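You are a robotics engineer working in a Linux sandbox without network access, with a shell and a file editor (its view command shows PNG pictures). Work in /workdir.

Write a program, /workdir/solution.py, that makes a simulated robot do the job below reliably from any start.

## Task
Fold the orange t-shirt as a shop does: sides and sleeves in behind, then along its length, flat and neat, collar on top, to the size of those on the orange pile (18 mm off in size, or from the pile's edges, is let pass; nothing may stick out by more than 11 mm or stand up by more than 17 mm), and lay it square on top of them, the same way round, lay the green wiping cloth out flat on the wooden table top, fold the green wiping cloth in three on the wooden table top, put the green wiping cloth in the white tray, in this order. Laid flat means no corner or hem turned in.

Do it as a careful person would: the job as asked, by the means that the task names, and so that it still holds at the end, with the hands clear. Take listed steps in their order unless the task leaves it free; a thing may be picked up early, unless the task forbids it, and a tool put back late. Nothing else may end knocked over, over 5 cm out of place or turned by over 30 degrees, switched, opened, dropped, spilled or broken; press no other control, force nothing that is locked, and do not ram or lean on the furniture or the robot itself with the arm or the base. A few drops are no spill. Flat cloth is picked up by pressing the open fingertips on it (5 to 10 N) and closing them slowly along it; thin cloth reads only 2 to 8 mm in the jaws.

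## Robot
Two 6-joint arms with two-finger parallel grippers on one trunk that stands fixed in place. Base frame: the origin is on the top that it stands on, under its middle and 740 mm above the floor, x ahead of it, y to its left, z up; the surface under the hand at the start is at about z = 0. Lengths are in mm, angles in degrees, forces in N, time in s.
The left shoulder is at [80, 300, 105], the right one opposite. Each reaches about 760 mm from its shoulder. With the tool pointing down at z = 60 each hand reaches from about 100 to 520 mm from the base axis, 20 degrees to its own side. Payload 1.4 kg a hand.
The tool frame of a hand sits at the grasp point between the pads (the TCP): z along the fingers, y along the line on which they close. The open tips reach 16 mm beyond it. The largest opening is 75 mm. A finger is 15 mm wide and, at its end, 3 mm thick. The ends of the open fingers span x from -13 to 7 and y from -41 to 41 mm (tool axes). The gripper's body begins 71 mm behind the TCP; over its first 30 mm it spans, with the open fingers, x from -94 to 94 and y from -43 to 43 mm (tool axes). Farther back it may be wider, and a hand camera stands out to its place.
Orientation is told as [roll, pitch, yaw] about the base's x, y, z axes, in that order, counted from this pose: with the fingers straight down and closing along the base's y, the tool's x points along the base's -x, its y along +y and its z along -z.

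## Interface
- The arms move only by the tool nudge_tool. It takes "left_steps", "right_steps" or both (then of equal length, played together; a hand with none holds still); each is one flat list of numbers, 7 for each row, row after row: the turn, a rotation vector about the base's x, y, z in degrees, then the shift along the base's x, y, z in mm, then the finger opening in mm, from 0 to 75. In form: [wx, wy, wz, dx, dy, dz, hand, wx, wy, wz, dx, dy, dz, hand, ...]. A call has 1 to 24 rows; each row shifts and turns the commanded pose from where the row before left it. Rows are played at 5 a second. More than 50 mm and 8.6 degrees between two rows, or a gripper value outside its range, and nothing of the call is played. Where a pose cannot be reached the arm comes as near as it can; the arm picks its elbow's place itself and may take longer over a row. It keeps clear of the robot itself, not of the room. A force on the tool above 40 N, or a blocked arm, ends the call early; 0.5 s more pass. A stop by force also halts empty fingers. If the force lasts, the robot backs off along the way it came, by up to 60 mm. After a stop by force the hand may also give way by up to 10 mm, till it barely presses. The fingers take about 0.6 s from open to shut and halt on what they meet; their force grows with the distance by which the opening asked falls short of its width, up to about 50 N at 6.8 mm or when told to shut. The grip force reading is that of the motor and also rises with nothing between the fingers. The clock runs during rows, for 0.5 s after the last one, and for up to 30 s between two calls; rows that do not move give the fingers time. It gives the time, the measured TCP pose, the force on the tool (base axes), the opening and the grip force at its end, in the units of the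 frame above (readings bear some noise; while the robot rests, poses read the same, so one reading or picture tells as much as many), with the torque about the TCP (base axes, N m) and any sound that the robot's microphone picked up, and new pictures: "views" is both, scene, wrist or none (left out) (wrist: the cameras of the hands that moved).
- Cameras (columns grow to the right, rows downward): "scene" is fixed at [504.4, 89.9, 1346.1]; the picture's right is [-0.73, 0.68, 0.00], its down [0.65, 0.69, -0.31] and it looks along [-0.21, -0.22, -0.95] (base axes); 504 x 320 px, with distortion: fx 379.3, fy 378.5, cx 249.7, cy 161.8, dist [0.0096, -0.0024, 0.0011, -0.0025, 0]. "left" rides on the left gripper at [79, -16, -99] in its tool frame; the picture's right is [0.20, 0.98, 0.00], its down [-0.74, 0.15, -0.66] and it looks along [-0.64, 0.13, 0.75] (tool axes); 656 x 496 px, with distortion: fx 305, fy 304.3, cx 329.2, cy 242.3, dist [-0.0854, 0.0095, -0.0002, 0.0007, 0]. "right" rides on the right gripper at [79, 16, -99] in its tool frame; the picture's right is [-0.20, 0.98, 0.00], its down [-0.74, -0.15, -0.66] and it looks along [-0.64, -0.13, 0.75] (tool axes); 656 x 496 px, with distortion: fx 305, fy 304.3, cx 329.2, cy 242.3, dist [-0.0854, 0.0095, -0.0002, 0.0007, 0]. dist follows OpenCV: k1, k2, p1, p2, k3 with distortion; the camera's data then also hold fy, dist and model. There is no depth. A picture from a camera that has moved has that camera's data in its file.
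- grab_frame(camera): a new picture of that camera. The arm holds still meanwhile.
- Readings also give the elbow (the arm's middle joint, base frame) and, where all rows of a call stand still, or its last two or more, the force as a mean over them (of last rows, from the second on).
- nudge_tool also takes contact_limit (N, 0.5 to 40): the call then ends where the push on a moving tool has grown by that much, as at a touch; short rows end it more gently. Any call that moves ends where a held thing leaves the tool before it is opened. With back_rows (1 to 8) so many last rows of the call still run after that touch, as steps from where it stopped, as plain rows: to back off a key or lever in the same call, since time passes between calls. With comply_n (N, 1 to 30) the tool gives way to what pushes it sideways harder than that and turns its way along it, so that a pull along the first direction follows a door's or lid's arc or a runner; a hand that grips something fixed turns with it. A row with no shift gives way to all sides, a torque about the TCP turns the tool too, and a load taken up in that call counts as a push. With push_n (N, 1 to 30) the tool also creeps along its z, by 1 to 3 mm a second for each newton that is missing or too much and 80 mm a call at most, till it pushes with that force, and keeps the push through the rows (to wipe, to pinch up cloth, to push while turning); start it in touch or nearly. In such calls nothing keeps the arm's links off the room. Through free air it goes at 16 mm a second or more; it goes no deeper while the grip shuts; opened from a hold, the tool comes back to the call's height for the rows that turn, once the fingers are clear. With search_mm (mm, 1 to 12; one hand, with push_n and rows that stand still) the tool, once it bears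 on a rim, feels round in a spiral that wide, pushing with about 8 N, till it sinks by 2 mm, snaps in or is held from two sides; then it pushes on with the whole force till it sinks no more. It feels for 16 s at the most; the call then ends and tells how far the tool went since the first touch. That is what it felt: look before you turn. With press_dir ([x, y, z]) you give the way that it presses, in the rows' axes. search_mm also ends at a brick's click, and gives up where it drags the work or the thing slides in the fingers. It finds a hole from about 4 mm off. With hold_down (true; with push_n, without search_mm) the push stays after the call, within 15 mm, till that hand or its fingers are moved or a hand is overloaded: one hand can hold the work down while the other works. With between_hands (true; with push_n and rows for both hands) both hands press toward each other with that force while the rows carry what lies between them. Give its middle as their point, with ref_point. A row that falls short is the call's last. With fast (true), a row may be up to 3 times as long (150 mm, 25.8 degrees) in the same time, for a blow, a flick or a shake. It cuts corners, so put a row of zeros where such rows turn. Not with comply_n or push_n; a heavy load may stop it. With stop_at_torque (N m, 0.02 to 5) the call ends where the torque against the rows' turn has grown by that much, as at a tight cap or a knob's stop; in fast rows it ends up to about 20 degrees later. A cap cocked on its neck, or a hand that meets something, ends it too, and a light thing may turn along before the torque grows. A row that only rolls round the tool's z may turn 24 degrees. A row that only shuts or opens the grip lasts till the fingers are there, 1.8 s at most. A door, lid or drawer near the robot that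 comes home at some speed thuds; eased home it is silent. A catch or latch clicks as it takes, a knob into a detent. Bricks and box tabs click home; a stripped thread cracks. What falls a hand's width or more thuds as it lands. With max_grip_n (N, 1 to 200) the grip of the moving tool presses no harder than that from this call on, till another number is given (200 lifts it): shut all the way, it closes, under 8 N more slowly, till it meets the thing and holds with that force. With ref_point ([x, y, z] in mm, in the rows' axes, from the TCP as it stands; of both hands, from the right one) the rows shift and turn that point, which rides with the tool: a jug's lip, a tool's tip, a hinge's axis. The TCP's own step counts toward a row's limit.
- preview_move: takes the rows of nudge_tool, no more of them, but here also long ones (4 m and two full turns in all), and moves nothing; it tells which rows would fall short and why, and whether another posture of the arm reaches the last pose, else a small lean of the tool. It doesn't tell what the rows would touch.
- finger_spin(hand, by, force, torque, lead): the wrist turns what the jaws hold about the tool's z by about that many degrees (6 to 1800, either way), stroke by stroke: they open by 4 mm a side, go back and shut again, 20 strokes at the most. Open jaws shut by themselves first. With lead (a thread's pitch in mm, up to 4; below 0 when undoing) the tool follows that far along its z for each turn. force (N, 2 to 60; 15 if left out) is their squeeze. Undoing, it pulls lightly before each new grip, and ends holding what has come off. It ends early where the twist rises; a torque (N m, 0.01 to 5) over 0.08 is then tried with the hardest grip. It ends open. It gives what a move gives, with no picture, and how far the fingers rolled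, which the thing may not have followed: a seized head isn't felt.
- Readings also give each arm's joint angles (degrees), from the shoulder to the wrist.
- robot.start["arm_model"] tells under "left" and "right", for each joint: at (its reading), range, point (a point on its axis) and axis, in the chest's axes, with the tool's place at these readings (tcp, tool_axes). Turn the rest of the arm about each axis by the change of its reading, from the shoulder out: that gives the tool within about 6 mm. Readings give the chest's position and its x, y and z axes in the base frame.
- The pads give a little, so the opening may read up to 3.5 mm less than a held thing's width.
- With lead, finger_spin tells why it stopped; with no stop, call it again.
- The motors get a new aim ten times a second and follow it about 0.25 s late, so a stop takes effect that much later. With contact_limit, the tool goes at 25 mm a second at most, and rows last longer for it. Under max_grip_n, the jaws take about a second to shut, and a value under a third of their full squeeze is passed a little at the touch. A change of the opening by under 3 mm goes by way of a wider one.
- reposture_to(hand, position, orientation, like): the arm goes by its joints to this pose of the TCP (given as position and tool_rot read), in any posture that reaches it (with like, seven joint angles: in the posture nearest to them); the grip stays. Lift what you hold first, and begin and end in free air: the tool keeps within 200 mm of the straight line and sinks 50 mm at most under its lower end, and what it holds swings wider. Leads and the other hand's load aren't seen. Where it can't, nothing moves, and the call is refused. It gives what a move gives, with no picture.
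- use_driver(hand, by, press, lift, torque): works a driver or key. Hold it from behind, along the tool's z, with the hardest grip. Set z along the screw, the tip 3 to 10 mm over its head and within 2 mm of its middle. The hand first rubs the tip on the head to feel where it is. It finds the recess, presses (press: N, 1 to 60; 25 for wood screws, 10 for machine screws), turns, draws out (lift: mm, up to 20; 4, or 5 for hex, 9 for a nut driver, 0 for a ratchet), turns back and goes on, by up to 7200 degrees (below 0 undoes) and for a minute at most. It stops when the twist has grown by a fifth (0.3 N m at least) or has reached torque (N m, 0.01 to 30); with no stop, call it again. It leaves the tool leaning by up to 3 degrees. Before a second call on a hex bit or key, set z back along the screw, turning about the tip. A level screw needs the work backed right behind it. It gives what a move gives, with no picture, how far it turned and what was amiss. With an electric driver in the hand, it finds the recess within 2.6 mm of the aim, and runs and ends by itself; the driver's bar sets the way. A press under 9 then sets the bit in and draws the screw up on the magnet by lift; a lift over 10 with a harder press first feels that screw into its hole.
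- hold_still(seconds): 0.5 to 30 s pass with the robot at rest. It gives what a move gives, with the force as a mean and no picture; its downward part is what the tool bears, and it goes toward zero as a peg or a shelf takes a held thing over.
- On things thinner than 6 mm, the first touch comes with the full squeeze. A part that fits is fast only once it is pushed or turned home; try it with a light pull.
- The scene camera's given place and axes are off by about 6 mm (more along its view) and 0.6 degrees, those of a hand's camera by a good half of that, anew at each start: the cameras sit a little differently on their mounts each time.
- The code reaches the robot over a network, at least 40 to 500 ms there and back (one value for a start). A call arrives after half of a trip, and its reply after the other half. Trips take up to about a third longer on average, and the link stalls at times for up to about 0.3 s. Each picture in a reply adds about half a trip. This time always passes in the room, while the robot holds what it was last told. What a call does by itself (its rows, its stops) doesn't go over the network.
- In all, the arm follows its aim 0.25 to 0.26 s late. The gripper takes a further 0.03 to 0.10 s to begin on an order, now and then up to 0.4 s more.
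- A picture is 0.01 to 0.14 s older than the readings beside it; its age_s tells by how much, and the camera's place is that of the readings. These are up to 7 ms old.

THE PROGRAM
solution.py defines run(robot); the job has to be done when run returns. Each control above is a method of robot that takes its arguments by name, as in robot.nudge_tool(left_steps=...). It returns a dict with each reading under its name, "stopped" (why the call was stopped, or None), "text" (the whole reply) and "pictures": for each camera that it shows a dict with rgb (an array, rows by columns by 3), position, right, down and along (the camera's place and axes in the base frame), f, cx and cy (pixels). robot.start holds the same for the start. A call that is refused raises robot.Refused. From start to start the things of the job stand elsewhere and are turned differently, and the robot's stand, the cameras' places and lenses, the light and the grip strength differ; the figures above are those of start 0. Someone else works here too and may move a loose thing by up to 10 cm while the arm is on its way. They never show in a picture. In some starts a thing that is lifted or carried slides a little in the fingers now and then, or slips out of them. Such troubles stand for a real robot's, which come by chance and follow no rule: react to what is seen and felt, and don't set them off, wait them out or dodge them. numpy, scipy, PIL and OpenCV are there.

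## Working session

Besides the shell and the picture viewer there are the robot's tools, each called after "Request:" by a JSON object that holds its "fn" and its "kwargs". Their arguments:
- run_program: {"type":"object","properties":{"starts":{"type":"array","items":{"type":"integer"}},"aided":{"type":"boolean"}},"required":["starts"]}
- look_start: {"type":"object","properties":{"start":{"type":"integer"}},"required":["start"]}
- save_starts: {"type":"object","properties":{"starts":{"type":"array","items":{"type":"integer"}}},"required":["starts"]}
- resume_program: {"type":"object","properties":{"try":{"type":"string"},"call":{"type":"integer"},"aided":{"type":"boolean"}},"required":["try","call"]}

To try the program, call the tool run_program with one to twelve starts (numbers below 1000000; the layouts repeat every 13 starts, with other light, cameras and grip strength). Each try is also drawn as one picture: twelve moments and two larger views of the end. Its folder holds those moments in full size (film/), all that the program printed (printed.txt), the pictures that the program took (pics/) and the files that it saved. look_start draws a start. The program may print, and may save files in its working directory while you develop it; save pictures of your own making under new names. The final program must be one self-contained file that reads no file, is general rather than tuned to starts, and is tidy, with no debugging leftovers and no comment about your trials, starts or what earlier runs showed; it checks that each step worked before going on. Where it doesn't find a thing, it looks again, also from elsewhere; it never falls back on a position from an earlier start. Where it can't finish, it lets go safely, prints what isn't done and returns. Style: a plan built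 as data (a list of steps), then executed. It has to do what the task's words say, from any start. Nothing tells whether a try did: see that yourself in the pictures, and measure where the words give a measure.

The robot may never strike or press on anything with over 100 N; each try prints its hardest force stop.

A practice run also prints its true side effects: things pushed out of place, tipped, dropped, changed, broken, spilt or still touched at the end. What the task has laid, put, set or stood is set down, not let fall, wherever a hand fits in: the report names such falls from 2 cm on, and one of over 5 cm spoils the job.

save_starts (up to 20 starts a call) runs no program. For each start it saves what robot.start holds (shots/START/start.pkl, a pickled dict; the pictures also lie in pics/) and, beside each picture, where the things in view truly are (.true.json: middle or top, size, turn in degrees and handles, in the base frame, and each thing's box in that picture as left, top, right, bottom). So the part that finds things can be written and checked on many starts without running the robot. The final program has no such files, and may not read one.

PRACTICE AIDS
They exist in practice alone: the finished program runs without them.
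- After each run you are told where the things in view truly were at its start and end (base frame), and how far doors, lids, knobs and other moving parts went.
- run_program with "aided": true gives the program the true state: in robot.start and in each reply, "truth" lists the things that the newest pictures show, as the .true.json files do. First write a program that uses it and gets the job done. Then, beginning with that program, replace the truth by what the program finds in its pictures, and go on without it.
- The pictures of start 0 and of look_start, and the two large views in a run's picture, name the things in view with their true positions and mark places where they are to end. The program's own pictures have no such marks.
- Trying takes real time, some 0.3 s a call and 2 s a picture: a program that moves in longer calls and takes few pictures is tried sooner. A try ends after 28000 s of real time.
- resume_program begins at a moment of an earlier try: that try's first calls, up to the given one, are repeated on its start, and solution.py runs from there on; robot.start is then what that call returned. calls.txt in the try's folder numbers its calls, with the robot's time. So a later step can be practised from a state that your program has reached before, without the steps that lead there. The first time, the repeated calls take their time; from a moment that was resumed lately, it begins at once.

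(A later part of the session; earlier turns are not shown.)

```bash
cd /workdir; cat src/d_see.py src/dev.py
```

```text
# ------------------------------------------------------------------ seeing

TABLE = Grid((-80, 820), (-820, 480), 2.0)
CLOTH_Z = 3.0
FINGER = [(x, y, z) for z, xs, ys in ((16, (4, -10), (0, 3)), (-55, (16, -42), (0, 26)), (-72, (16, -42), (0, 26)))
          for x in xs for y in ys]
GRIPPER_BODY = [(x, y, z) for x in (-40, 15) for y in (-52, 52) for z in (-72, -100)]


class Picture(Camera):
    """A camera's picture with its colours sorted: a score above zero means cloth of that colour."""

    def __init__(self, picture):
        super().__init__(picture)
        smooth = cv2.GaussianBlur(self.rgb.astype(np.float32), (0, 0), 0.6)
        logs = np.log(smooth + 6)
        self.bright = smooth.max(axis=2)
        self.red, self.yellow = logs[..., 0] - logs[..., 1], logs[..., 1] - logs[..., 2]
        warm = self.red[(self.bright > 70) & (self.yellow > 0.2) & (self.red > 0.05)]
        split = 0.38
        for _ in range(4):
            low, high = warm[warm < split], warm[warm >= split]
            if min(len(low), len(high)) > 500:
                split = float(np.clip((np.median(low) + np.median(high)) / 2, 0.32, 0.44))
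        self.score = {"orange": np.minimum(self.red - split, self.yellow - 0.25), "green": -0.2 - self.red}
        self.wood = (self.red > -0.2) & (self.red < split) & (self.yellow > 0.1) & (self.bright > 55)
        self.hidden = np.zeros(self.wood.shape, np.uint8)

    def hide_gripper(self, pose):
        """Marks what the fingers and the gripper's body cover in a hand camera's picture."""
        parts = [[(x, sign * (pose.opening / 2 + y), z) for x, y, z in FINGER] for sign in (1, -1)] + [GRIPPER_BODY]
        for part in parts:
            pixels = self.project(pose.tcp + np.array(part) @ pose.tool.T)
            cv2.fillConvexPoly(self.hidden, cv2.convexHull(pixels[pixels[:, 0] > -5000].astype(np.int32)), 1)
        self.hidden = cv2.dilate(self.hidden, disc(14))

    def mask(self, colour, z=CLOTH_Z, grid=TABLE):
        return grid.draw(self, self.score[colour], z) > 0

    def edge_pixels(self, colour):
        """Pixels where cloth of that colour borders on bare wood."""
        cloth = cv2.morphologyEx((self.score[colour] > 0).astype(np.uint8), cv2.MORPH_OPEN, disc(2))
        wood = cv2.morphologyEx(self.wood.astype(np.uint8), cv2.MORPH_OPEN, disc(2))
        dark = cv2.dilate((self.bright < 40).astype(np.uint8), disc(5))
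        rim = (cloth > cv2.erode(cloth, disc(1))) & (cv2.dilate(wood, disc(3)) > 0) & (dark == 0) & (self.hidden == 0)
        rows, cols = np.nonzero(rim)
        return np.column_stack([cols, rows]).astype(float)


def disc(radius):
    return cv2.getStructuringElement(cv2.MORPH_ELLIPSE, (2 * radius + 1, 2 * radius + 1))


class Patch:
    """A connected area on the table map."""

    def __init__(self, mask, grid=TABLE):
        self.mask, self.grid = ndimage.binary_fill_holes(mask), grid
        rows, cols = np.nonzero(self.mask)
        self.points = grid.to_base(np.column_stack([cols, rows]))
        self.area = len(rows) * grid.cell ** 2
        self.centre = self.points.mean(axis=0)
        inside = self.mask.astype(np.uint8)
        contour = max(cv2.findContours(inside, cv2.RETR_EXTERNAL, cv2.CHAIN_APPROX_NONE)[0], key=len)
        self.outline = grid.to_base(contour[:, 0])
        inner, outer = (cv2.distanceTransform(m, cv2.DIST_L2, cv2.DIST_MASK_PRECISE) for m in (inside, 1 - inside))
        self.field = cv2.GaussianBlur(np.where(self.mask, 0.5 - inner, outer - 0.5).astype(float), (0, 0), 1.0) * grid.cell

    def distance(self, xy):
        """How far points lie outside the patch; below zero inside."""
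        cells = self.grid.to_cells(np.reshape(xy, (-1, 2)))
        return ndimage.map_coordinates(self.field, [cells[:, 1], cells[:, 0]], order=1, mode="nearest")


def patches(mask, least_area, grid=TABLE):
    """The mask's areas, largest first."""
    labels, count = ndimage.label(cv2.morphologyEx(mask.astype(np.uint8), cv2.MORPH_OPEN, disc(1)))
    areas = np.bincount(labels.ravel())[1:] * grid.cell ** 2
    return [Patch(labels == k + 1, grid) for k in np.argsort(-areas) if areas[k] >= least_area]


def register(picture, colour, patch, tip, shift, spread, level=CLOTH_Z):
    """Fits a hand camera's view of a cloth's edge to that cloth's patch.

    Corrects the picture's pose in place. Gives the shift from the tip's reading to its place on the
    map, and the share of the edge that fits.
    """
    pixels = picture.edge_pixels(colour)
    if len(pixels) < 60:
        return np.array(shift), 0.0
    rays = picture.rays(pixels[::max(1, len(pixels) // 400)])
    arm = picture.position - tip

    def seen(v, rays):
        spin = Rotation.from_rotvec(v[3:], degrees=True).as_matrix()
        eye, turned = tip + v[:3] + spin @ arm, rays @ spin.T
        return (eye + turned * ((level - eye[2]) / np.minimum(turned[:, 2:], -0.05)))[:, :2]

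    prior = np.array([*shift, 0, 0, 0, 0], float)
    sigma = np.array([spread, spread, 5, 2.5, 2.5, 2.0])
    first = seen(prior, rays)
    far = np.linalg.norm(first - tip[:2], axis=1)
    keep = (far < 330) & (np.abs(patch.distance(first)) < 25 + 1.5 * spread + 0.1 * far)
    if keep.sum() < 30:
        return np.array(shift), 0.0
    rays, noise = rays[keep], 1.5 + far[keep] / 100
    weight = math.sqrt(40 / len(rays))
    v = prior
    for reach in (8.0, 3.0, 1.5):
        def misfit(v):
            e = patch.distance(seen(v, rays)) / noise
            return np.r_[weight * np.sign(e) * reach * np.sqrt(np.log1p((e / reach) ** 2)), (v - prior) / sigma]
        v = optimize.least_squares(misfit, v, x_scale=sigma, max_nfev=25).x
    spin = Rotation.from_rotvec(v[3:], degrees=True).as_matrix()
    picture.position, picture.axes = tip + v[:3] + spin @ arm, spin @ picture.axes
    picture.fit = v
    return v[:2], float(np.mean(np.abs(patch.distance(seen(v, rays))) < 2 * noise))


class Frame:
    """A place and a heading on the table: u runs along the heading, v to its left."""

    def __init__(self, origin, heading):
        self.origin, self.heading = np.array(origin, float), wrap(heading)
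        self.axes = np.array([along(heading), along(heading + 90)])

    def local(self, xy):
        return (np.asarray(xy) - self.origin) @ self.axes.T

    def place(self, u, v):
        return self.origin + np.array([u, v]) @ self.axes


def fit_line(points, guess=None):
    """Offset and slope of v over u through the points, heeding outliers little."""
    u, v = np.asarray(points, float).T
    weights = np.ones(len(u))
    for _ in range(6):
        slope, offset = np.polyfit(u, v, 1, w=weights)
        weights = 1 / np.sqrt(1 + ((v - offset - slope * u) / 3) ** 2)
    return offset, slope


def shirt_frame(patch):
    """The mirror axis of a spread shirt, from the top of its shoulders toward its hem, and its misfit."""
    outline = patch.outline[::3]

    def misfit(v):
        frame = Frame(patch.centre + v[1] * along(v[0] + 90), v[0])
        return patch.distance(frame.origin + (frame.local(outline) * [1, -1]) @ frame.axes)

    start = min(np.arange(0, 180, 3.0), key=lambda heading: np.abs(misfit([heading, 0])).mean())
    fit = optimize.least_squares(misfit, [start, 0.0], loss="soft_l1", f_scale=3).x
    frame = Frame(patch.centre + fit[1] * along(fit[0] + 90), fit[0])
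    local = frame.local(patch.outline)
    if local[np.argmax(np.abs(local[:, 1])), 0] > 0:
        frame = Frame(frame.origin, frame.heading + 180)
    top = frame.local(patch.outline)[:, 0].min()
    return Frame(frame.place(top, 0), frame.heading), float(np.abs(misfit(fit)).mean())


def cuff_of(patch, frame, sign):
    """The outer tip and the lower corner of the sleeve on the side `sign` of the frame."""
    local = frame.local(patch.outline) * [1, sign]
    length = local[:, 0].max()
    body = np.median(local[(local[:, 0] > 0.6 * length) & (local[:, 0] < 0.9 * length) & (local[:, 1] > 0), 1])
    sleeve = local[local[:, 1] > body + 20]
    tip, corner = sleeve[np.argmax(sleeve[:, 1])], sleeve[np.argmax(sleeve @ [1, 0.4])]
    return frame.place(*(tip * [1, sign])), frame.place(*(corner * [1, sign]))


# ---- development helpers
import pickle, time, os
from PIL import Image
class Spy:
    def __init__(self, robot):
        self._r=robot; self.start=robot.start; self.Refused=robot.Refused; self.log=[]; self.rig=None; self.t0=time.time(); self.n=0
    def __getattr__(self,name):
        f=getattr(self._r,name)
        def g(**kw):
            t=time.time(); r=f(**kw); self.n+=1
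            e={k:v for k,v in r.items() if k not in ('pictures',)}
            e['name']=name; e['kw']=kw; e['wall']=time.time()-t; e['n']=self.n
            e['pictures']={c:{k:v for k,v in p.items() if k!='rgb'} for c,p in r.get('pictures',{}).items()}
            if self.rig: e['aim']={s:(p.tip.copy(),p.tool.copy(),p.opening) for s,p in self.rig.aim.items()}
            self.log.append(e); pickle.dump(self.log,open('log.pkl','wb'))
            return r
        return g
LOG=open('log.txt','a')
def log(*a): print(*a,file=LOG,flush=True)
def begin(robot):
    np.set_printoptions(precision=1,suppress=True,linewidth=200)
    spy=Spy(robot); rig=Rig(spy); spy.rig=rig
    if robot.start['clock']>0:
        for s in SIDES:
            if robot.start[s+'_gripper_force']>10: rig.aim[s].opening=0.0
    return rig
def show(rig,tag,sides=SIDES):
    out=f"{rig.robot.n:3d} {tag:8s} t={rig.reply['clock']:.1f}"
    for s in sides:
        m=rig.read(s); a=rig.aim[s]
        out+=f" |{s[0]} {m.tip} err{m.tip-a.tip} rot{turn_between(a.tool,m.tool)} F{np.array(rig.reply[s+'_force'])} w{rig.reply[s+'_grip_width']}"
    log(out,rig.reply['stopped'] or '',*[l for l in rig.reply['text'].splitlines() if 'out of reach' in l])
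def truth(rig,name='orange t-shirt'):
    for t in rig.reply.get('truth',[]):
        if t['name']==name: return t
TOP=Grid((-50,760),(450,-760)[::-1],1.5)
def snap(rig,tag,cam='scene',z=2):
    c=rig.look(cam)
    save_top(rig,c,tag,z); return c
def save_top(rig,c,tag,z=2):
    Image.fromarray(TOP.draw(c,c.rgb,z,cv2.INTER_CUBIC)).save(f'top_{rig.robot.n:03d}_{tag}.png')

def which(robot):
    import glob
    p=robot.start['pictures']['scene']['position']
    return int(min(CAMS,key=lambda k:np.linalg.norm(np.array(CAMS[k])-p)))
CAMS={0: [504.4, 89.9, 1346.1], 1: [657.8, 113.0, 1298.2], 2: [538.9, 39.7, 1346.7], 3: [221.1, 33.4, 1367.3], 4: [371.0, 203.2, 1333.9], 5: [231.8, 300.6, 1301.3], 6: [-83.5, 68.6, 1317.0], 7: [182.2, 162.7, 1345.7], 8: [295.8, 113.9, 1351.2], 9: [238.7, -38.4, 1376.9], 10: [242.8, -23.6, 1384.8], 11: [586.4, 89.8, 1326.5], 12: [473.3, -31.8, 1370.1], 13: [461.3, 89.8, 1353.7], 14: [414.0, 115.2, 1352.2], 15: [185.5, 184.8, 1338.6], 16: [258.2, -22.1, 1375.0], 17: [376.7, 205.4, 1329.9], 18: [323.6, 127.8, 1357.2], 19: [261.7, 149.4, 1353.6], 20: [201.1, 102.3, 1362.0], 21: [164.5, 70.5, 1359.2], 22: [216.5, 106.3, 1353.1], 23: [347.6, 185.0, 1341.0], 24: [416.5, 158.6, 1342.9], 25: [482.9, 178.9, 1326.6], 26: [125.7, 239.5, 1317.8], 27: [359.0, 260.8, 1313.8], 28: [257.8, 142.1, 1353.8], 29: [18.8, 227.9, 1297.1], 30: [507.2, 139.2, 1332.9], 31: [293.5, 139.6, 1355.1], 32: [393.2, 206.7, 1331.2], 33: [217.7, 83.1, 1367.0], 34: [246.1, 135.0, 1347.4], 35: [255.8, 132.2, 1347.1], 36: [252.5, 170.5, 1347.2], 37: [257.2, -9.7, 1384.2], 38: [331.2, 185.3, 1342.0], 39: [373.1, 159.1, 1347.9]}

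def wrist(rig,side,tag):
    c=rig.look(side); Image.fromarray(c.rgb).save(f'w_{rig.robot.n:03d}_{tag}.png'); return c
```

```bash
cd /workdir; cat src/x2.py src/e8.py
```

```text
SEEN={s:[] for s in SIDES}
def shift_at(s,xy):
    """predicted map-minus-reading shift and its spread (Gaussian process over the registrations of both hands)"""
    data=[(t,p,d) for t in SIDES for p,d in SEEN[t]]
    def k(t,p,u,q):
        r2=np.sum((p-q)**2); c=np.array([400,-200.])
        return 12**2+0.018**2*((p-c)@(q-c))+(t==u)*(5**2+0.018**2*((p-c)@(q-c))+3**2*math.exp(-r2/2/150**2))
    xy=np.array(xy[:2],float)
    if not data: return np.zeros(2),18.
    K=np.array([[k(t,p,u,q) for u,q,_ in data] for t,p,_ in data])+9*np.eye(len(data)); b=np.array([k(s,xy,t,p) for t,p,_ in data]); w=np.linalg.solve(K,b)
    return w@np.array([d for *_,d in data]),math.sqrt(max(k(s,xy,s,xy)-w@b,0)+25)
def to_arm(s,xy): return np.array(xy)-shift_at(s,xy)[0]
def sight(rig,s,P,tag,colour='orange'):
    c=wrist(rig,s,tag); tip=rig.read(s).tip; d0,sp=shift_at(s,tip); d,q=register(c,colour,P,tip,d0,sp,P.level)
    log('reg',s,tip[:2],'pred',d0,round(sp),getattr(c,'fit',None),round(q,2))
    if q>.6: SEEN[s].append((tip[:2]+d,d)); return d
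    return d0
def zc(rig,s,xy): return 2+6*(np.linalg.norm(np.array(xy[:2])-rig.arms[s].base[:2])/600)**2
def park(rig):
    R=rig.arms['right'].base[:2]; L=rig.arms['left'].base[:2]
    rig.travel({'right':rig.pose('right',R+200*along(-85),200),'left':rig.pose('left',L+200*along(0),200)})
def survey(rig,tag,z=3,colour='orange'):
    park(rig); c=snap(rig,tag,z=z); T=truth(rig,'orange t-shirt' if colour=='orange' else 'green wiping cloth')
    if T: log('TRUTH',tag,rig.reply['clock'],{k:v for k,v in T.items() if k in('centre','top_z','own_corners','neck','lies_open')})
    ps=patches(c.mask(colour,z),20000 if colour=='orange' else 3000)
    P=min(ps,key=lambda p:p.centre[1]); P.level=z; return P
def profile(P,F,us=(40,100,170,250,330,410,465)):
    L=F.local(P.outline)
    return [[int(round((L[np.abs(L[:,0]-u)<6,1]*sg).max(initial=-99))) for u in us] for sg in (1,-1)]
def box_frame(P,heading):
    (c,r),(w,h),a=cv2.minAreaRect(P.outline.astype(np.float32))
    F=Frame((c,r),heading+wrap(a-heading,90)); L=F.local(P.outline)
    for _ in range(2):
        lo,hi=L[:,0].min(),L[:,0].max(); mid=(L[:,0]>lo+35)&(L[:,0]<hi-35)
        a,b=fit_line(L[mid&(L[:,1]>0)]),fit_line(L[mid&(L[:,1]<0)])
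        F=Frame(F.place((lo+hi)/2,(a[0]+b[0])/2),F.heading+math.degrees((a[1]+b[1])/2)); L=F.local(P.outline)
    return F,np.ptp(L[:,0]),a[0]-b[0]
HULL=np.array([(x,y,z) for x in (-42,16) for y in (-52,52) for z in (-71,-101)]+[(x,y,z) for x in (70,100) for y in (-36,36) for z in (-80,-120)],float)
def clearance(p): return (p.tcp+HULL@p.tool.T)[:,2].min()
def tilted(rig,s,xy,z,h,opening,inward=0,axis=0):
    arm=rig.arms[s]; tip=at_height(xy,z); sg=1 if s=='right' else -1
    base=turn([*along(axis),0],sg*inward)@tool_axes(h); best=None
    for tilt in np.arange(0,91,2.):
        tool=turn([*along(arm.outward(tip)+90),0],-tilt)@base; m=min(arm.solve(tip,tool)[1],6)
        if best is None or m>best[0]: best=(m,tool)
    p=Pose(tip,best[1],opening)
    if best[0]<1 or clearance(p)<5: log('tight',s,tip,round(h),round(best[0]),round(clearance(p)),arm.solve(tip,best[1])[0].round())
    return p
def clasp(rig,P,grips,tilt,opening,bite,F=5,gap=8,tag='',hover=42):
    """grips: side->(edge, outward normal heading, hand heading). The outer finger rides on the table from `gap` outside the edge to `bite` inside."""
    tools={}
    def pose(s,inside,w,d,dz=0):
        e,n,h=grips[s]; xy=e-inside*along(n)-d; tool=tools[s]; y=tool[:,1]*np.sign(tool[:2,1]@along(n))
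        return Pose(at_height(xy,zc(rig,s,xy)+dz)-y*w/2,tool,w)
    for s,(e,n,h) in grips.items():
        xy=to_arm(s,e); arm=rig.arms[s]; roll=-tilt*np.sign(along(h+90)@along(n))
        lean=max(arm.easy_lean(at_height(xy,z),h,roll,most=46) for z in (5,hover+15)); tools[s]=tool_axes(h,lean,roll)
    rig.travel({s:pose(s,-gap,opening,shift_at(s,g[0])[0],hover) for s,g in grips.items()}); show(rig,'above',grips)
    D={s:sight(rig,s,P,tag+'above') for s in grips}
    rig.move({s:[pose(s,-gap,opening,d,14),pose(s,-gap,opening,d),rig.pressing(s,pose(s,-gap,opening,d),F*.8)] for s,d in D.items()}); show(rig,'press',grips)
    for s in grips: wrist(rig,s,tag+'press')
    lead=[] if tilt<5 else [(min(bite,4),opening)]
    rig.move({s:[rig.pressing(s,pose(s,i,w,d),F) for i,w in lead+[(bite,0)]] for s,d in D.items()},grip_speed=35,speed=60); show(rig,'shut',grips)
    for s in grips: wrist(rig,s,tag+'shut')
    return {s:pose(s,bite,0,d) for s,d in D.items()},D
def fold_edge(rig,line,sg,tag):
    """offset and slope of the fold's edge from the scene camera, outward positive"""
    c=snap(rig,tag,z=9); px=c.edge_pixels('orange'); L=line.local(c.on_level(px,9))*[1,sg]
    L=L[(L[:,0]>60)&(L[:,0]<470)&(np.abs(L[:,1]-8)<38)]
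    if len(L)<25 or np.ptp(L[:,0])<200: log('few',len(L)); return None
    o,k=fit_line(L); return o+2,k
def side_fold(rig,P,F,sg,half=103,at=.5,bite=28,height=.38,roll=45,ropen=20,rz=14,short=18):
    s='right'; tag='LR'[sg<0]
    tip,low=cuff_of(P,F,sg); n0=heading_of(low-tip)+90*sg; edge=tip+(low-tip)*at
    line=Frame(F.place(0,sg*half),F.heading); h0=min((wrap(n0+90),wrap(n0-90)),key=abs); inner=edge-bite*along(n0)
    B,D=clasp(rig,P,{s:(edge,n0,h0)},0,bite+6,bite,6,6,tag); B=B[s]; z=B.tip[2]
    u,v=line.local(inner); end=to_arm(s,line.place(u,-v+sg*short)); a=B.tip[:2]
    h1=wrap(2*line.heading-h0); fwd=-sg*along(h1+90); inw=-sg*line.axes[1]
    path=[B.shifted(8*UP)]; n=10
    for k in range(1,n+1):
        t=k/n; e=(1-math.cos(math.pi*t))/2
        path.append(rig.pose(s,a+(end-a)*e,z+16*t+10*(1-t)+abs(v)*height*math.sin(math.pi*t),h0+wrap(h1-h0)*e,0,roll=sg*roll*min(1,1.5*e)))
    rig.move({s:path},speed=200); show(rig,'arc',[s])
    for it in range(2):
        m=fold_edge(rig,line,sg,tag+'look')
        if m is None: end=end+inw*short*(it==0); break
        o,k=m; log('edge',tag,round(o+k*u,1),round(k*340,1))
        step=inw*max(2*(o+k*u)*(.8,1)[it],-4)-line.axes[0]*k*2*abs(v)*.8
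        end=end+step
        if it==0: rig.move({s:[rig.pose(s,end,z+16,h1,0,roll=sg*roll)]},speed=80)
    p=lambda f,zz,o,r:rig.pose(s,end+fwd*f,zz,h1,o,roll=sg*r)
    zz=z+rz+ropen/2*math.sin(math.radians(roll))
    rig.move({s:[p(0,z+rz,0,roll),p(1,zz,ropen,roll)]},grip_speed=60,speed=80); wrist(rig,s,tag+'open')
    rig.move({s:[p(55,zz,ropen,roll),p(60,z+60,ropen,10)]},speed=120); show(rig,'free',[s])
    rig.move({s:[rig.pose(s,end+[-70,0],50,0,70)]},speed=300,grip_speed=400); wrist(rig,s,tag+'after')
def let_go(rig,sides,opening=25):
    def out(s):
        a=rig.aim[s]; return [a.shifted(4*UP,opening),a.shifted(6*UP-32*a.tool[:,2],opening),a.shifted(45*UP-34*a.tool[:,2],opening)]
    rig.move({s:out(s) for s in sides},grip_speed=60,speed=120); show(rig,'free',sides)
    if rig.reply['stopped']: rig.move({s:[rig.aim[s].shifted(45*UP,opening)] for s in sides})
def shift_strip(rig,P,how):
    F,L,W=box_frame(P,0); by=np.array([205+L/2,-140])-F.origin; s='right'
    u=-12+(W/2)*by[0]/by[1]; e=F.place(u,W/2)
    if how=='press':
        xy=to_arm(s,F.place(u,W/2-22)); n=5
        ps=[rig.pose(s,xy+by*k/n,zc(rig,s,xy)+2,None,0) for k in range(n+1)]
        rig.travel({s:ps[0].shifted(45*UP)}); rig.move({s:[ps[0]]+[rig.pressing(s,q,3.5) for q in ps]+[ps[-1].shifted(45*UP)]},speed=120)
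    else:
        s='left' if how=='scoop' else s
        B,D=clasp(rig,P,{s:(e,F.heading+90,F.heading)},*((40,40,10) if how=='scoop' else (0,30,22)),tag='shift')
        b=B[s]; rig.move({s:[b.shifted(5*UP),tilted(rig,s,b.tip[:2]+by,b.tip[2]+6,F.heading,0,40*(how=='scoop'))]},speed=120); show(rig,'shifted',[s]); let_go(rig,[s])
def length_fold(rig,P,tilt,opening,bite,H,u0=34,spin=70,inward=35):
    F,L,W=box_frame(P,0); F=Frame(F.place(-L/2,0),F.heading); log('strip',F.origin,F.heading,L,W,profile(P,F))
    O=F.local(P.outline); SG={'left':1,'right':-1}; edge=lambda u,sg:(O[np.abs(O[:,0]-u)<8,1]*sg).max()
    hold=bite*.3 if tilt else bite*.5; end=L-4-u0
    land={s:F.place(end,sg*(edge(L-25,sg)-hold)) for s,sg in SG.items()}
    rig.travel({s:tilted(rig,s,to_arm(s,land[s]),50,F.heading+sg*spin,50,inward,F.heading) for s,sg in SG.items()}); show(rig,'preview')
    E={s:land[s]-sight(rig,s,P,'pre') for s in SG}
    B,D=clasp(rig,P,{s:(F.place(u0,sg*edge(u0+4,sg)),F.heading+90*sg,F.heading) for s,sg in SG.items()},tilt,opening,bite,tag='len')
    A={s:F.place(u0,sg*(edge(u0+4,sg)-hold))-D[s] for s,sg in SG.items()}
    def at(s,t):
        e=(1-math.cos(math.pi*t))/2; z=B[s].tip[2]+10+18*t+(H-20)*math.sin(math.pi*t)**.7
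        return tilted(rig,s,A[s]+(E[s]-A[s])*e,z,F.heading+SG[s]*spin*min(1,2*t),0,tilt+(inward-tilt)*min(1,4*t),F.heading)
    rig.move({s:[B[s].shifted(8*UP)]+[at(s,k/14) for k in range(1,9)] for s in SG},speed=200); show(rig,'mid'); snap(rig,'mid')
    for s in SG: wrist(rig,s,'mid')
    rig.move({s:[at(s,k/14) for k in range(9,14)]+[at(s,.9999)] for s in SG},speed=170); show(rig,'land')
    for s in SG: wrist(rig,s,'land')
    let_go(rig,SIDES)
def tow(rig,P,bite):
    F,L,W=box_frame(P,0); s='right'; O=F.local(P.outline); e=F.place(np.median(O[(np.abs(O[:,1])<40)&(O[:,0]<0),0]),0)
    B,D=clasp(rig,P,{s:(e,F.heading+180,F.heading-88)},0,bite+8,bite,tag='tow'); b=B[s]; R=185-bite/2
    nose=b.tip[:2]-bite/2*along(F.heading); pivot=nose+R*along(F.heading); goal=np.array([400,-250.]); a0=F.heading+180; a1=heading_of(goal-pivot)%360
    pts=[(pivot,a) for a in np.linspace(a0,a1,3)]+[(pivot+(goal-pivot)*t,a1) for t in np.linspace(0,1,6)[1:]]+[(goal,a) for a in np.linspace(a1,360,14)[1:]]
    rig.move({s:[tilted(rig,s,c+R*along(a),b.tip[2]+10,a-180-88,0) for c,a in pts]},speed=180); show(rig,'towed',[s]); wrist(rig,s,'towed')
    let_go(rig,[s])
def transfer(rig,P,tilt,opening,bite,u0=38,inward=30):
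    F,L,W=box_frame(P,0); F=Frame(F.place(-L/2,0),F.heading); O=F.local(P.outline); SG={'left':1,'right':-1}; edge=lambda u,sg:(O[np.abs(O[:,0]-u)<8,1]*sg).max()
    T=max((t for t in rig.reply['truth'] if t['name'].startswith('folded')),key=lambda t:t['centre'][2]); G=Frame(T['centre'][:2],T['yaw']-90); log('pile',T)
    hold=bite*.3 if tilt else bite*.5
    B,D=clasp(rig,P,{s:(F.place(u0,sg*edge(u0+4,sg)),F.heading+90*sg,F.heading) for s,sg in SG.items()},tilt,opening,bite,tag='lift')
    V={s:sg*(edge(u0+4,sg)-hold) for s,sg in SG.items()}; hang=L-u0
    def go(pts,**kw):
        rig.move({s:[tilted(rig,s,H.place(u,V[s])-(D[s] if H is F else 0),z,H.heading,0,w,H.heading) for H,u,z,w in pts] for s in SG},**kw); show(rig,'go')
    go([(F,u0,18,tilt),(F,u0+15,90,inward),(F,u0+70,170,inward),(F,u0+130,hang+15,inward),(F,u0+130,hang+85,inward)],speed=170); snap(rig,'hang')
    for s in SG: wrist(rig,s,'hang')
    top=41; far=L/2+5
    while rig.arms['right'].solve(*(lambda p:(p.tip,p.tool))(tilted(rig,'right',G.place(far,V['right']),top+hang+30,G.heading,0,inward,G.heading)))[1]<5: far-=10
    log('far',far); M=Frame((F.place(u0+130,0)+G.place(far-60,0))/2,(F.heading+G.heading)/2); near=-L/2+u0
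    go([(M,0,hang+85,inward),(G,far,top+hang+35,inward)],speed=220); snap(rig,'over')
    go([(G,far-8,top+hang-5,inward),(G,far-22,top+hang-35,inward)]+[(G,near+(far-22-near)*(1-t)**(1 if far>L/2-20 else .7),top+16+(hang-51)*(1-t)**1.6,inward) for t in (.2,.4,.6,.8,1)],speed=150)
    for s in SG: wrist(rig,s,'laid')
    let_go(rig,SIDES); rig.travel({s:rig.pose(s,G.place(-150,SG[s]*150),130,None,70) for s in SG})
    for s in SG: wrist(rig,s,'done')
def shirt(rig,side,how,lf,bite,tr):
    P=survey(rig,'start'); F,mis=shirt_frame(P)
    for sg in (1,-1):
        side_fold(rig,P,F,sg,**side); P=survey(rig,'fold',(3,9)[sg<0]); log(profile(P,F))
    shift_strip(rig,P,how); P=survey(rig,'slid',9); log('MARK',rig.robot.n)
    length_fold(rig,P,*lf); P=survey(rig,'half',13); F,L,W=box_frame(P,0); log('pack',F.origin,F.heading,L,W)
    tow(rig,P,bite); P=survey(rig,'towed',13); F,L,W=box_frame(P,0); log('pack',F.origin,F.heading,L,W)
    transfer(rig,P,*tr); survey(rig,'end',50)
def run(robot):
    rig=begin(robot); n=which(robot)
    V={1:(dict(),'press',(0,28,20,45),22,(25,50,14)),2:(dict(ropen=14),'pinch',(0,28,20,70),28,(0,38,30)),4:(dict(ropen=30),'scoop',(25,42,12,45),22,(40,55,12)),
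       5:(dict(roll=58),'press',(25,42,12,70),28,(25,50,20)),6:(dict(roll=30),'pinch',(35,42,10,110),22,(15,45,20)),9:(dict(bite=22),'scoop',(15,36,14,70),28,(25,50,14)),
       10:(dict(rz=9),'press',(25,42,16,110),16,(35,55,18)),11:(dict(rz=20,ropen=24),'pinch',(0,28,20,150),35,(0,45,37))}
    shirt(rig,*V[n])
```

Request:
{"fn": "run_program", "kwargs": {"starts": [1,2,4,5,6,9,10,11], "aided": true}}

```text
start 1: the program ran to its end; ended at 120 s after 98 calls; force stops 1, the hardest at 40 N; side effects: none; picture: runs/012_start1/film.png
truly, at the start (base frame, mm): orange t-shirt middle [441.0, -249.0, 2.0], its own corners (two of the hem, then the upper outer ends) [[701.0, -67.0, 2.0], [701.0, -431.0, 3.0], [314.0, -524.0, 3.0], [314.0, 26.0, 3.0]], the middle of its top edge [217.0, -249.0, 2.0], 100% lying open; green wiping cloth middle [142.0, -624.0, 16.0], its own corners [[146.0, -738.0, 1.0], [97.0, -679.0, 1.0], [15.0, -573.0, 1.0], [222.0, -669.0, 1.0]], 29% lying open; wooden table top top [340.0, -159.0, 0.0], turned 90.0 degrees; wiper tray top [258.0, 216.0, 4.0], turned -89.0 degrees; white tray middle [258.0, 216.0, 13.0], turned -89.0 degrees; folded orange t-shirt middle [523.0, 164.0, 31.0], turned 100.0 degrees; folded orange t-shirt middle [520.0, 165.0, 10.0], turned 97.0 degrees
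truly, at the end (base frame, mm): orange t-shirt middle [646.0, 74.0, 37.0], its own corners (two of the hem, then the upper outer ends) [[579.0, 34.0, 2.0], [696.0, -13.0, 2.0], [647.0, 91.0, 49.0], [582.0, -21.0, 1.0]], the middle of its top edge [696.0, 123.0, 1.0], 20% lying open; green wiping cloth middle [142.0, -624.0, 16.0], its own corners [[146.0, -738.0, 1.0], [97.0, -679.0, 1.0], [15.0, -573.0, 1.0], [222.0, -669.0, 1.0]], 29% lying open; wooden table top top [340.0, -159.0, 0.0], turned 90.0 degrees; wiper tray top [258.0, 216.0, 4.0], turned -89.0 degrees; white tray middle [258.0, 216.0, 13.0], turned -89.0 degrees; folded orange t-shirt middle [523.0, 164.0, 31.0], turned 100.0 degrees; folded orange t-shirt middle [520.0, 165.0, 10.0], turned 97.0 degrees

start 2: the program ran to its end; ended at 117 s after 105 calls; force stops 3, the hardest at 40 N; side effects: none; picture: runs/012_start2/film.png
truly, at the start (base frame, mm): orange t-shirt middle [441.0, -249.0, 2.0], its own corners (two of the hem, then the upper outer ends) [[701.0, -67.0, 2.0], [701.0, -431.0, 3.0], [314.0, -524.0, 3.0], [314.0, 26.0, 3.0]], the middle of its top edge [217.0, -249.0, 2.0], 100% lying open; green wiping cloth middle [171.0, -631.0, 16.0], its own corners [[224.0, -726.0, 1.0], [159.0, -712.0, 1.0], [66.0, -648.0, 1.0], [236.0, -661.0, 3.0]], 27% lying open; wooden table top top [340.0, -159.0, 0.0], turned 90.0 degrees; wiper tray top [258.0, 222.0, 4.0], turned 109.0 degrees; white tray middle [258.0, 222.0, 13.0], turned 109.0 degrees; folded orange t-shirt middle [573.0, 213.0, 31.0], turned 93.0 degrees; folded orange t-shirt middle [573.0, 219.0, 10.0], turned 91.0 degrees
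truly, at the end (base frame, mm): orange t-shirt middle [540.0, 153.0, 43.0], its own corners (two of the hem, then the upper outer ends) [[663.0, 370.0, 6.0], [458.0, 222.0, 47.0], [588.0, 122.0, 75.0], [545.0, 77.0, 64.0]], the middle of its top edge [495.0, 20.0, 2.0], 32% lying open; green wiping cloth middle [171.0, -631.0, 16.0], its own corners [[224.0, -726.0, 1.0], [159.0, -712.0, 1.0], [66.0, -648.0, 1.0], [236.0, -661.0, 3.0]], 27% lying open; wooden table top top [340.0, -159.0, 0.0], turned 90.0 degrees; wiper tray top [258.0, 222.0, 4.0], turned 109.0 degrees; white tray middle [258.0, 222.0, 13.0], turned 109.0 degrees; folded orange t-shirt middle [573.0, 213.0, 31.0], turned 93.0 degrees; folded orange t-shirt middle [573.0, 219.0, 10.0], turned 91.0 degrees

start 4: the program ran to its end; ended at 135 s after 105 calls; force stops 1, the hardest at 40 N; side effects: camp pile was pushed out of place; picture: runs/012_start4/film.png
truly, at the start (base frame, mm): orange t-shirt middle [441.0, -249.0, 2.0], its own corners (two of the hem, then the upper outer ends) [[701.0, -67.0, 2.0], [701.0, -431.0, 3.0], [314.0, -524.0, 3.0], [314.0, 26.0, 3.0]], the middle of its top edge [217.0, -249.0, 2.0], 100% lying open; green wiping cloth middle [200.0, -637.0, 19.0], its own corners [[201.0, -751.0, 8.0], [160.0, -697.0, 1.0], [101.0, -624.0, 1.0], [304.0, -678.0, 1.0]], 27% lying open; wooden table top top [340.0, -159.0, 0.0], turned 90.0 degrees; wiper tray top [267.0, 240.0, 4.0], turned -77.0 degrees; white tray middle [267.0, 240.0, 13.0], turned -77.0 degrees; folded orange t-shirt middle [566.0, 133.0, 31.0], turned 94.0 degrees; folded orange t-shirt middle [566.0, 139.0, 10.0], turned 91.0 degrees
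truly, at the end (base frame, mm): orange t-shirt middle [503.0, -184.0, 15.0], its own corners (two of the hem, then the upper outer ends) [[338.0, -27.0, 7.0], [490.0, 29.0, 8.0], [486.0, -204.0, 5.0], [526.0, -214.0, 34.0]], the middle of its top edge [576.0, -236.0, 17.0], 38% lying open; green wiping cloth middle [200.0, -637.0, 19.0], its own corners [[201.0, -751.0, 8.0], [160.0, -697.0, 1.0], [101.0, -624.0, 1.0], [304.0, -678.0, 1.0]], 27% lying open; wooden table top top [340.0, -159.0, 0.0], turned 90.0 degrees; wiper tray top [267.0, 240.0, 4.0], turned -77.0 degrees; white tray middle [267.0, 240.0, 13.0], turned -77.0 degrees; folded orange t-shirt middle [556.0, 143.0, 10.0], turned 93.0 degrees

start 5: the program ran to its end; ended at 126 s after 98 calls; force stops 0; side effects: none; picture: runs/012_start5/film.png
truly, at the start (base frame, mm): orange t-shirt middle [441.0, -249.0, 2.0], its own corners (two of the hem, then the upper outer ends) [[701.0, -67.0, 2.0], [701.0, -431.0, 3.0], [314.0, -524.0, 3.0], [314.0, 26.0, 3.0]], the middle of its top edge [217.0, -249.0, 2.0], 100% lying open; green wiping cloth middle [137.0, -631.0, 19.0], its own corners [[176.0, -738.0, 6.0], [123.0, -707.0, 1.0], [35.0, -634.0, 1.0], [247.0, -623.0, 1.0]], 27% lying open; wooden table top top [340.0, -159.0, 0.0], turned 90.0 degrees; wiper tray top [290.0, 226.0, 4.0], turned 90.0 degrees; white tray middle [290.0, 226.0, 13.0], turned 90.0 degrees; folded orange t-shirt middle [556.0, 151.0, 31.0], turned 104.0 degrees; folded orange t-shirt middle [554.0, 153.0, 10.0], turned 101.0 degrees
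truly, at the end (base frame, mm): orange t-shirt middle [602.0, -49.0, 29.0], its own corners (two of the hem, then the upper outer ends) [[738.0, -175.0, 15.0], [551.0, -184.0, 8.0], [638.0, -34.0, 16.0], [656.0, -15.0, 1.0]], the middle of its top edge [567.0, 53.0, 2.0], 24% lying open; green wiping cloth middle [137.0, -631.0, 19.0], its own corners [[176.0, -738.0, 6.0], [123.0, -707.0, 1.0], [35.0, -634.0, 1.0], [247.0, -623.0, 1.0]], 27% lying open; wooden table top top [340.0, -159.0, 0.0], turned 90.0 degrees; wiper tray top [290.0, 226.0, 4.0], turned 90.0 degrees; white tray middle [290.0, 226.0, 13.0], turned 90.0 degrees; folded orange t-shirt middle [548.0, 160.0, 31.0], turned 108.0 degrees; folded orange t-shirt middle [553.0, 154.0, 10.0], turned 102.0 degrees

start 6: the program ran to its end; ended at 133 s after 103 calls; force stops 0; side effects: none; picture: runs/012_start6/film.png
truly, at the start (base frame, mm): orange t-shirt middle [441.0, -249.0, 2.0], its own corners (two of the hem, then the upper outer ends) [[701.0, -67.0, 2.0], [701.0, -431.0, 3.0], [314.0, -524.0, 3.0], [314.0, 26.0, 3.0]], the middle of its top edge [217.0, -249.0, 2.0], 100% lying open; green wiping cloth middle [216.0, -639.0, 17.0], its own corners [[221.0, -756.0, 8.0], [186.0, -708.0, 1.0], [104.0, -635.0, 1.0], [313.0, -668.0, 2.0]], 30% lying open; wooden table top top [340.0, -159.0, 0.0], turned 90.0 degrees; wiper tray top [251.0, 267.0, 4.0], turned -92.0 degrees; white tray middle [251.0, 267.0, 13.0], turned -92.0 degrees; folded orange t-shirt middle [524.0, 190.0, 31.0], turned 86.0 degrees; folded orange t-shirt middle [526.0, 201.0, 10.0], turned 84.0 degrees
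truly, at the end (base frame, mm): orange t-shirt middle [438.0, 205.0, 50.0], its own corners (two of the hem, then the upper outer ends) [[546.0, 350.0, 5.0], [569.0, 102.0, 51.0], [400.0, 197.0, 72.0], [431.0, 190.0, 73.0]], the middle of its top edge [313.0, 207.0, 7.0], 35% lying open; green wiping cloth middle [216.0, -639.0, 17.0], its own corners [[221.0, -756.0, 8.0], [186.0, -708.0, 1.0], [104.0, -635.0, 1.0], [313.0, -668.0, 2.0]], 30% lying open; wooden table top top [340.0, -159.0, 0.0], turned 90.0 degrees; wiper tray top [251.0, 267.0, 4.0], turned -92.0 degrees; white tray middle [251.0, 267.0, 13.0], turned -92.0 degrees; folded orange t-shirt middle [523.0, 190.0, 31.0], turned 86.0 degrees; folded orange t-shirt middle [526.0, 201.0, 10.0], turned 84.0 degrees

start 9: the program ran to its end; ended at 130 s after 104 calls; force stops 1, the hardest at 40 N; side effects: camp pile was pushed out of place; picture: runs/012_start9/film.png
truly, at the start (base frame, mm): orange t-shirt middle [391.0, -249.0, 2.0], its own corners (two of the hem, then the upper outer ends) [[651.0, -67.0, 2.0], [651.0, -431.0, 3.0], [264.0, -524.0, 3.0], [264.0, 26.0, 3.0]], the middle of its top edge [167.0, -249.0, 2.0], 100% lying open; green wiping cloth middle [108.0, -633.0, 19.0], its own corners [[140.0, -733.0, 1.0], [83.0, -700.0, 1.0], [9.0, -638.0, 3.0], [177.0, -663.0, 3.0]], 27% lying open; wooden table top top [290.0, -159.0, 0.0], turned 90.0 degrees; wiper tray top [240.0, 226.0, 4.0], turned 90.0 degrees; folded orange t-shirt middle [502.0, 145.0, 31.0], turned 99.0 degrees; white tray middle [240.0, 226.0, 13.0], turned 90.0 degrees; folded orange t-shirt middle [499.0, 147.0, 10.0], turned 97.0 degrees
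truly, at the end (base frame, mm): orange t-shirt middle [537.0, -207.0, 13.0], its own corners (two of the hem, then the upper outer ends) [[590.0, -7.0, 7.0], [709.0, -144.0, -37.0], [495.0, -297.0, 39.0], [474.0, -247.0, 15.0]], the middle of its top edge [578.0, -281.0, 8.0], 38% lying open; green wiping cloth middle [108.0, -633.0, 19.0], its own corners [[140.0, -733.0, 1.0], [83.0, -700.0, 1.0], [9.0, -638.0, 3.0], [177.0, -663.0, 3.0]], 27% lying open; wooden table top top [290.0, -159.0, 0.0], turned 90.0 degrees; wiper tray top [241.0, 226.0, 4.0], turned 90.0 degrees; white tray middle [241.0, 226.0, 13.0], turned 90.0 degrees; folded orange t-shirt middle [504.0, 146.0, 10.0], turned 98.0 degrees; folded orange t-shirt middle [548.0, 104.0, 31.0], turned 104.0 degrees

start 10: the program ran to its end; ended at 136 s after 98 calls; force stops 1, the hardest at 40 N; side effects: none; picture: runs/012_start10/film.png
truly, at the start (base frame, mm): orange t-shirt middle [441.0, -249.0, 2.0], its own corners (two of the hem, then the upper outer ends) [[701.0, -67.0, 2.0], [701.0, -431.0, 3.0], [314.0, -524.0, 3.0], [314.0, 26.0, 3.0]], the middle of its top edge [217.0, -249.0, 2.0], 100% lying open; green wiping cloth middle [175.0, -628.0, 16.0], its own corners [[197.0, -733.0, 1.0], [140.0, -693.0, 1.0], [45.0, -611.0, 1.0], [254.0, -658.0, 1.0]], 30% lying open; wooden table top top [340.0, -159.0, 0.0], turned 90.0 degrees; wiper tray top [290.0, 226.0, 4.0], turned 90.0 degrees; white tray middle [290.0, 226.0, 13.0], turned 90.0 degrees; folded orange t-shirt middle [552.0, 226.0, 31.0], turned 97.0 degrees; folded orange t-shirt middle [550.0, 230.0, 10.0], turned 94.0 degrees
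truly, at the end (base frame, mm): orange t-shirt middle [671.0, 127.0, 40.0], its own corners (two of the hem, then the upper outer ends) [[696.0, 122.0, 4.0], [681.0, 81.0, 6.0], [689.0, 164.0, 51.0], [626.0, 36.0, 4.0]], the middle of its top edge [721.0, 155.0, 14.0], 16% lying open; green wiping cloth middle [175.0, -628.0, 16.0], its own corners [[197.0, -733.0, 1.0], [140.0, -693.0, 1.0], [45.0, -611.0, 1.0], [254.0, -658.0, 1.0]], 30% lying open; wooden table top top [340.0, -159.0, 0.0], turned 90.0 degrees; wiper tray top [290.0, 226.0, 4.0], turned 90.0 degrees; white tray middle [290.0, 226.0, 13.0], turned 90.0 degrees; folded orange t-shirt middle [552.0, 226.0, 31.0], turned 97.0 degrees; folded orange t-shirt middle [550.0, 230.0, 10.0], turned 94.0 degrees

start 11: the program ran to its end; ended at 145 s after 104 calls; force stops 0; side effects: none; picture: runs/012_start11/film.png
truly, at the start (base frame, mm): orange t-shirt middle [441.0, -249.0, 2.0], its own corners (two of the hem, then the upper outer ends) [[701.0, -67.0, 2.0], [701.0, -431.0, 3.0], [314.0, -524.0, 3.0], [314.0, 26.0, 3.0]], the middle of its top edge [217.0, -249.0, 2.0], 100% lying open; green wiping cloth middle [232.0, -627.0, 16.0], its own corners [[232.0, -738.0, 1.0], [195.0, -689.0, 1.0], [113.0, -564.0, 1.0], [323.0, -657.0, 4.0]], 30% lying open; wooden table top top [340.0, -159.0, 0.0], turned 90.0 degrees; wiper tray top [290.0, 226.0, 4.0], turned 90.0 degrees; white tray middle [290.0, 226.0, 13.0], turned 90.0 degrees; folded orange t-shirt middle [548.0, 145.0, 31.0], turned 94.0 degrees; folded orange t-shirt middle [547.0, 151.0, 10.0], turned 92.0 degrees
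truly, at the end (base frame, mm): orange t-shirt middle [635.0, -6.0, 27.0], its own corners (two of the hem, then the upper outer ends) [[636.0, -172.0, 6.0], [513.0, -84.0, 7.0], [622.0, 7.0, 10.0], [655.0, 32.0, 45.0]], the middle of its top edge [579.0, 92.0, 43.0], 30% lying open; green wiping cloth middle [232.0, -627.0, 16.0], its own corners [[232.0, -738.0, 1.0], [195.0, -689.0, 1.0], [113.0, -564.0, 1.0], [323.0, -657.0, 4.0]], 30% lying open; wooden table top top [340.0, -159.0, 0.0], turned 90.0 degrees; wiper tray top [290.0, 226.0, 4.0], turned 90.0 degrees; white tray middle [290.0, 226.0, 13.0], turned 90.0 degrees; folded orange t-shirt middle [535.0, 156.0, 31.0], turned 97.0 degrees; folded orange t-shirt middle [546.0, 151.0, 10.0], turned 92.0 degrees
```

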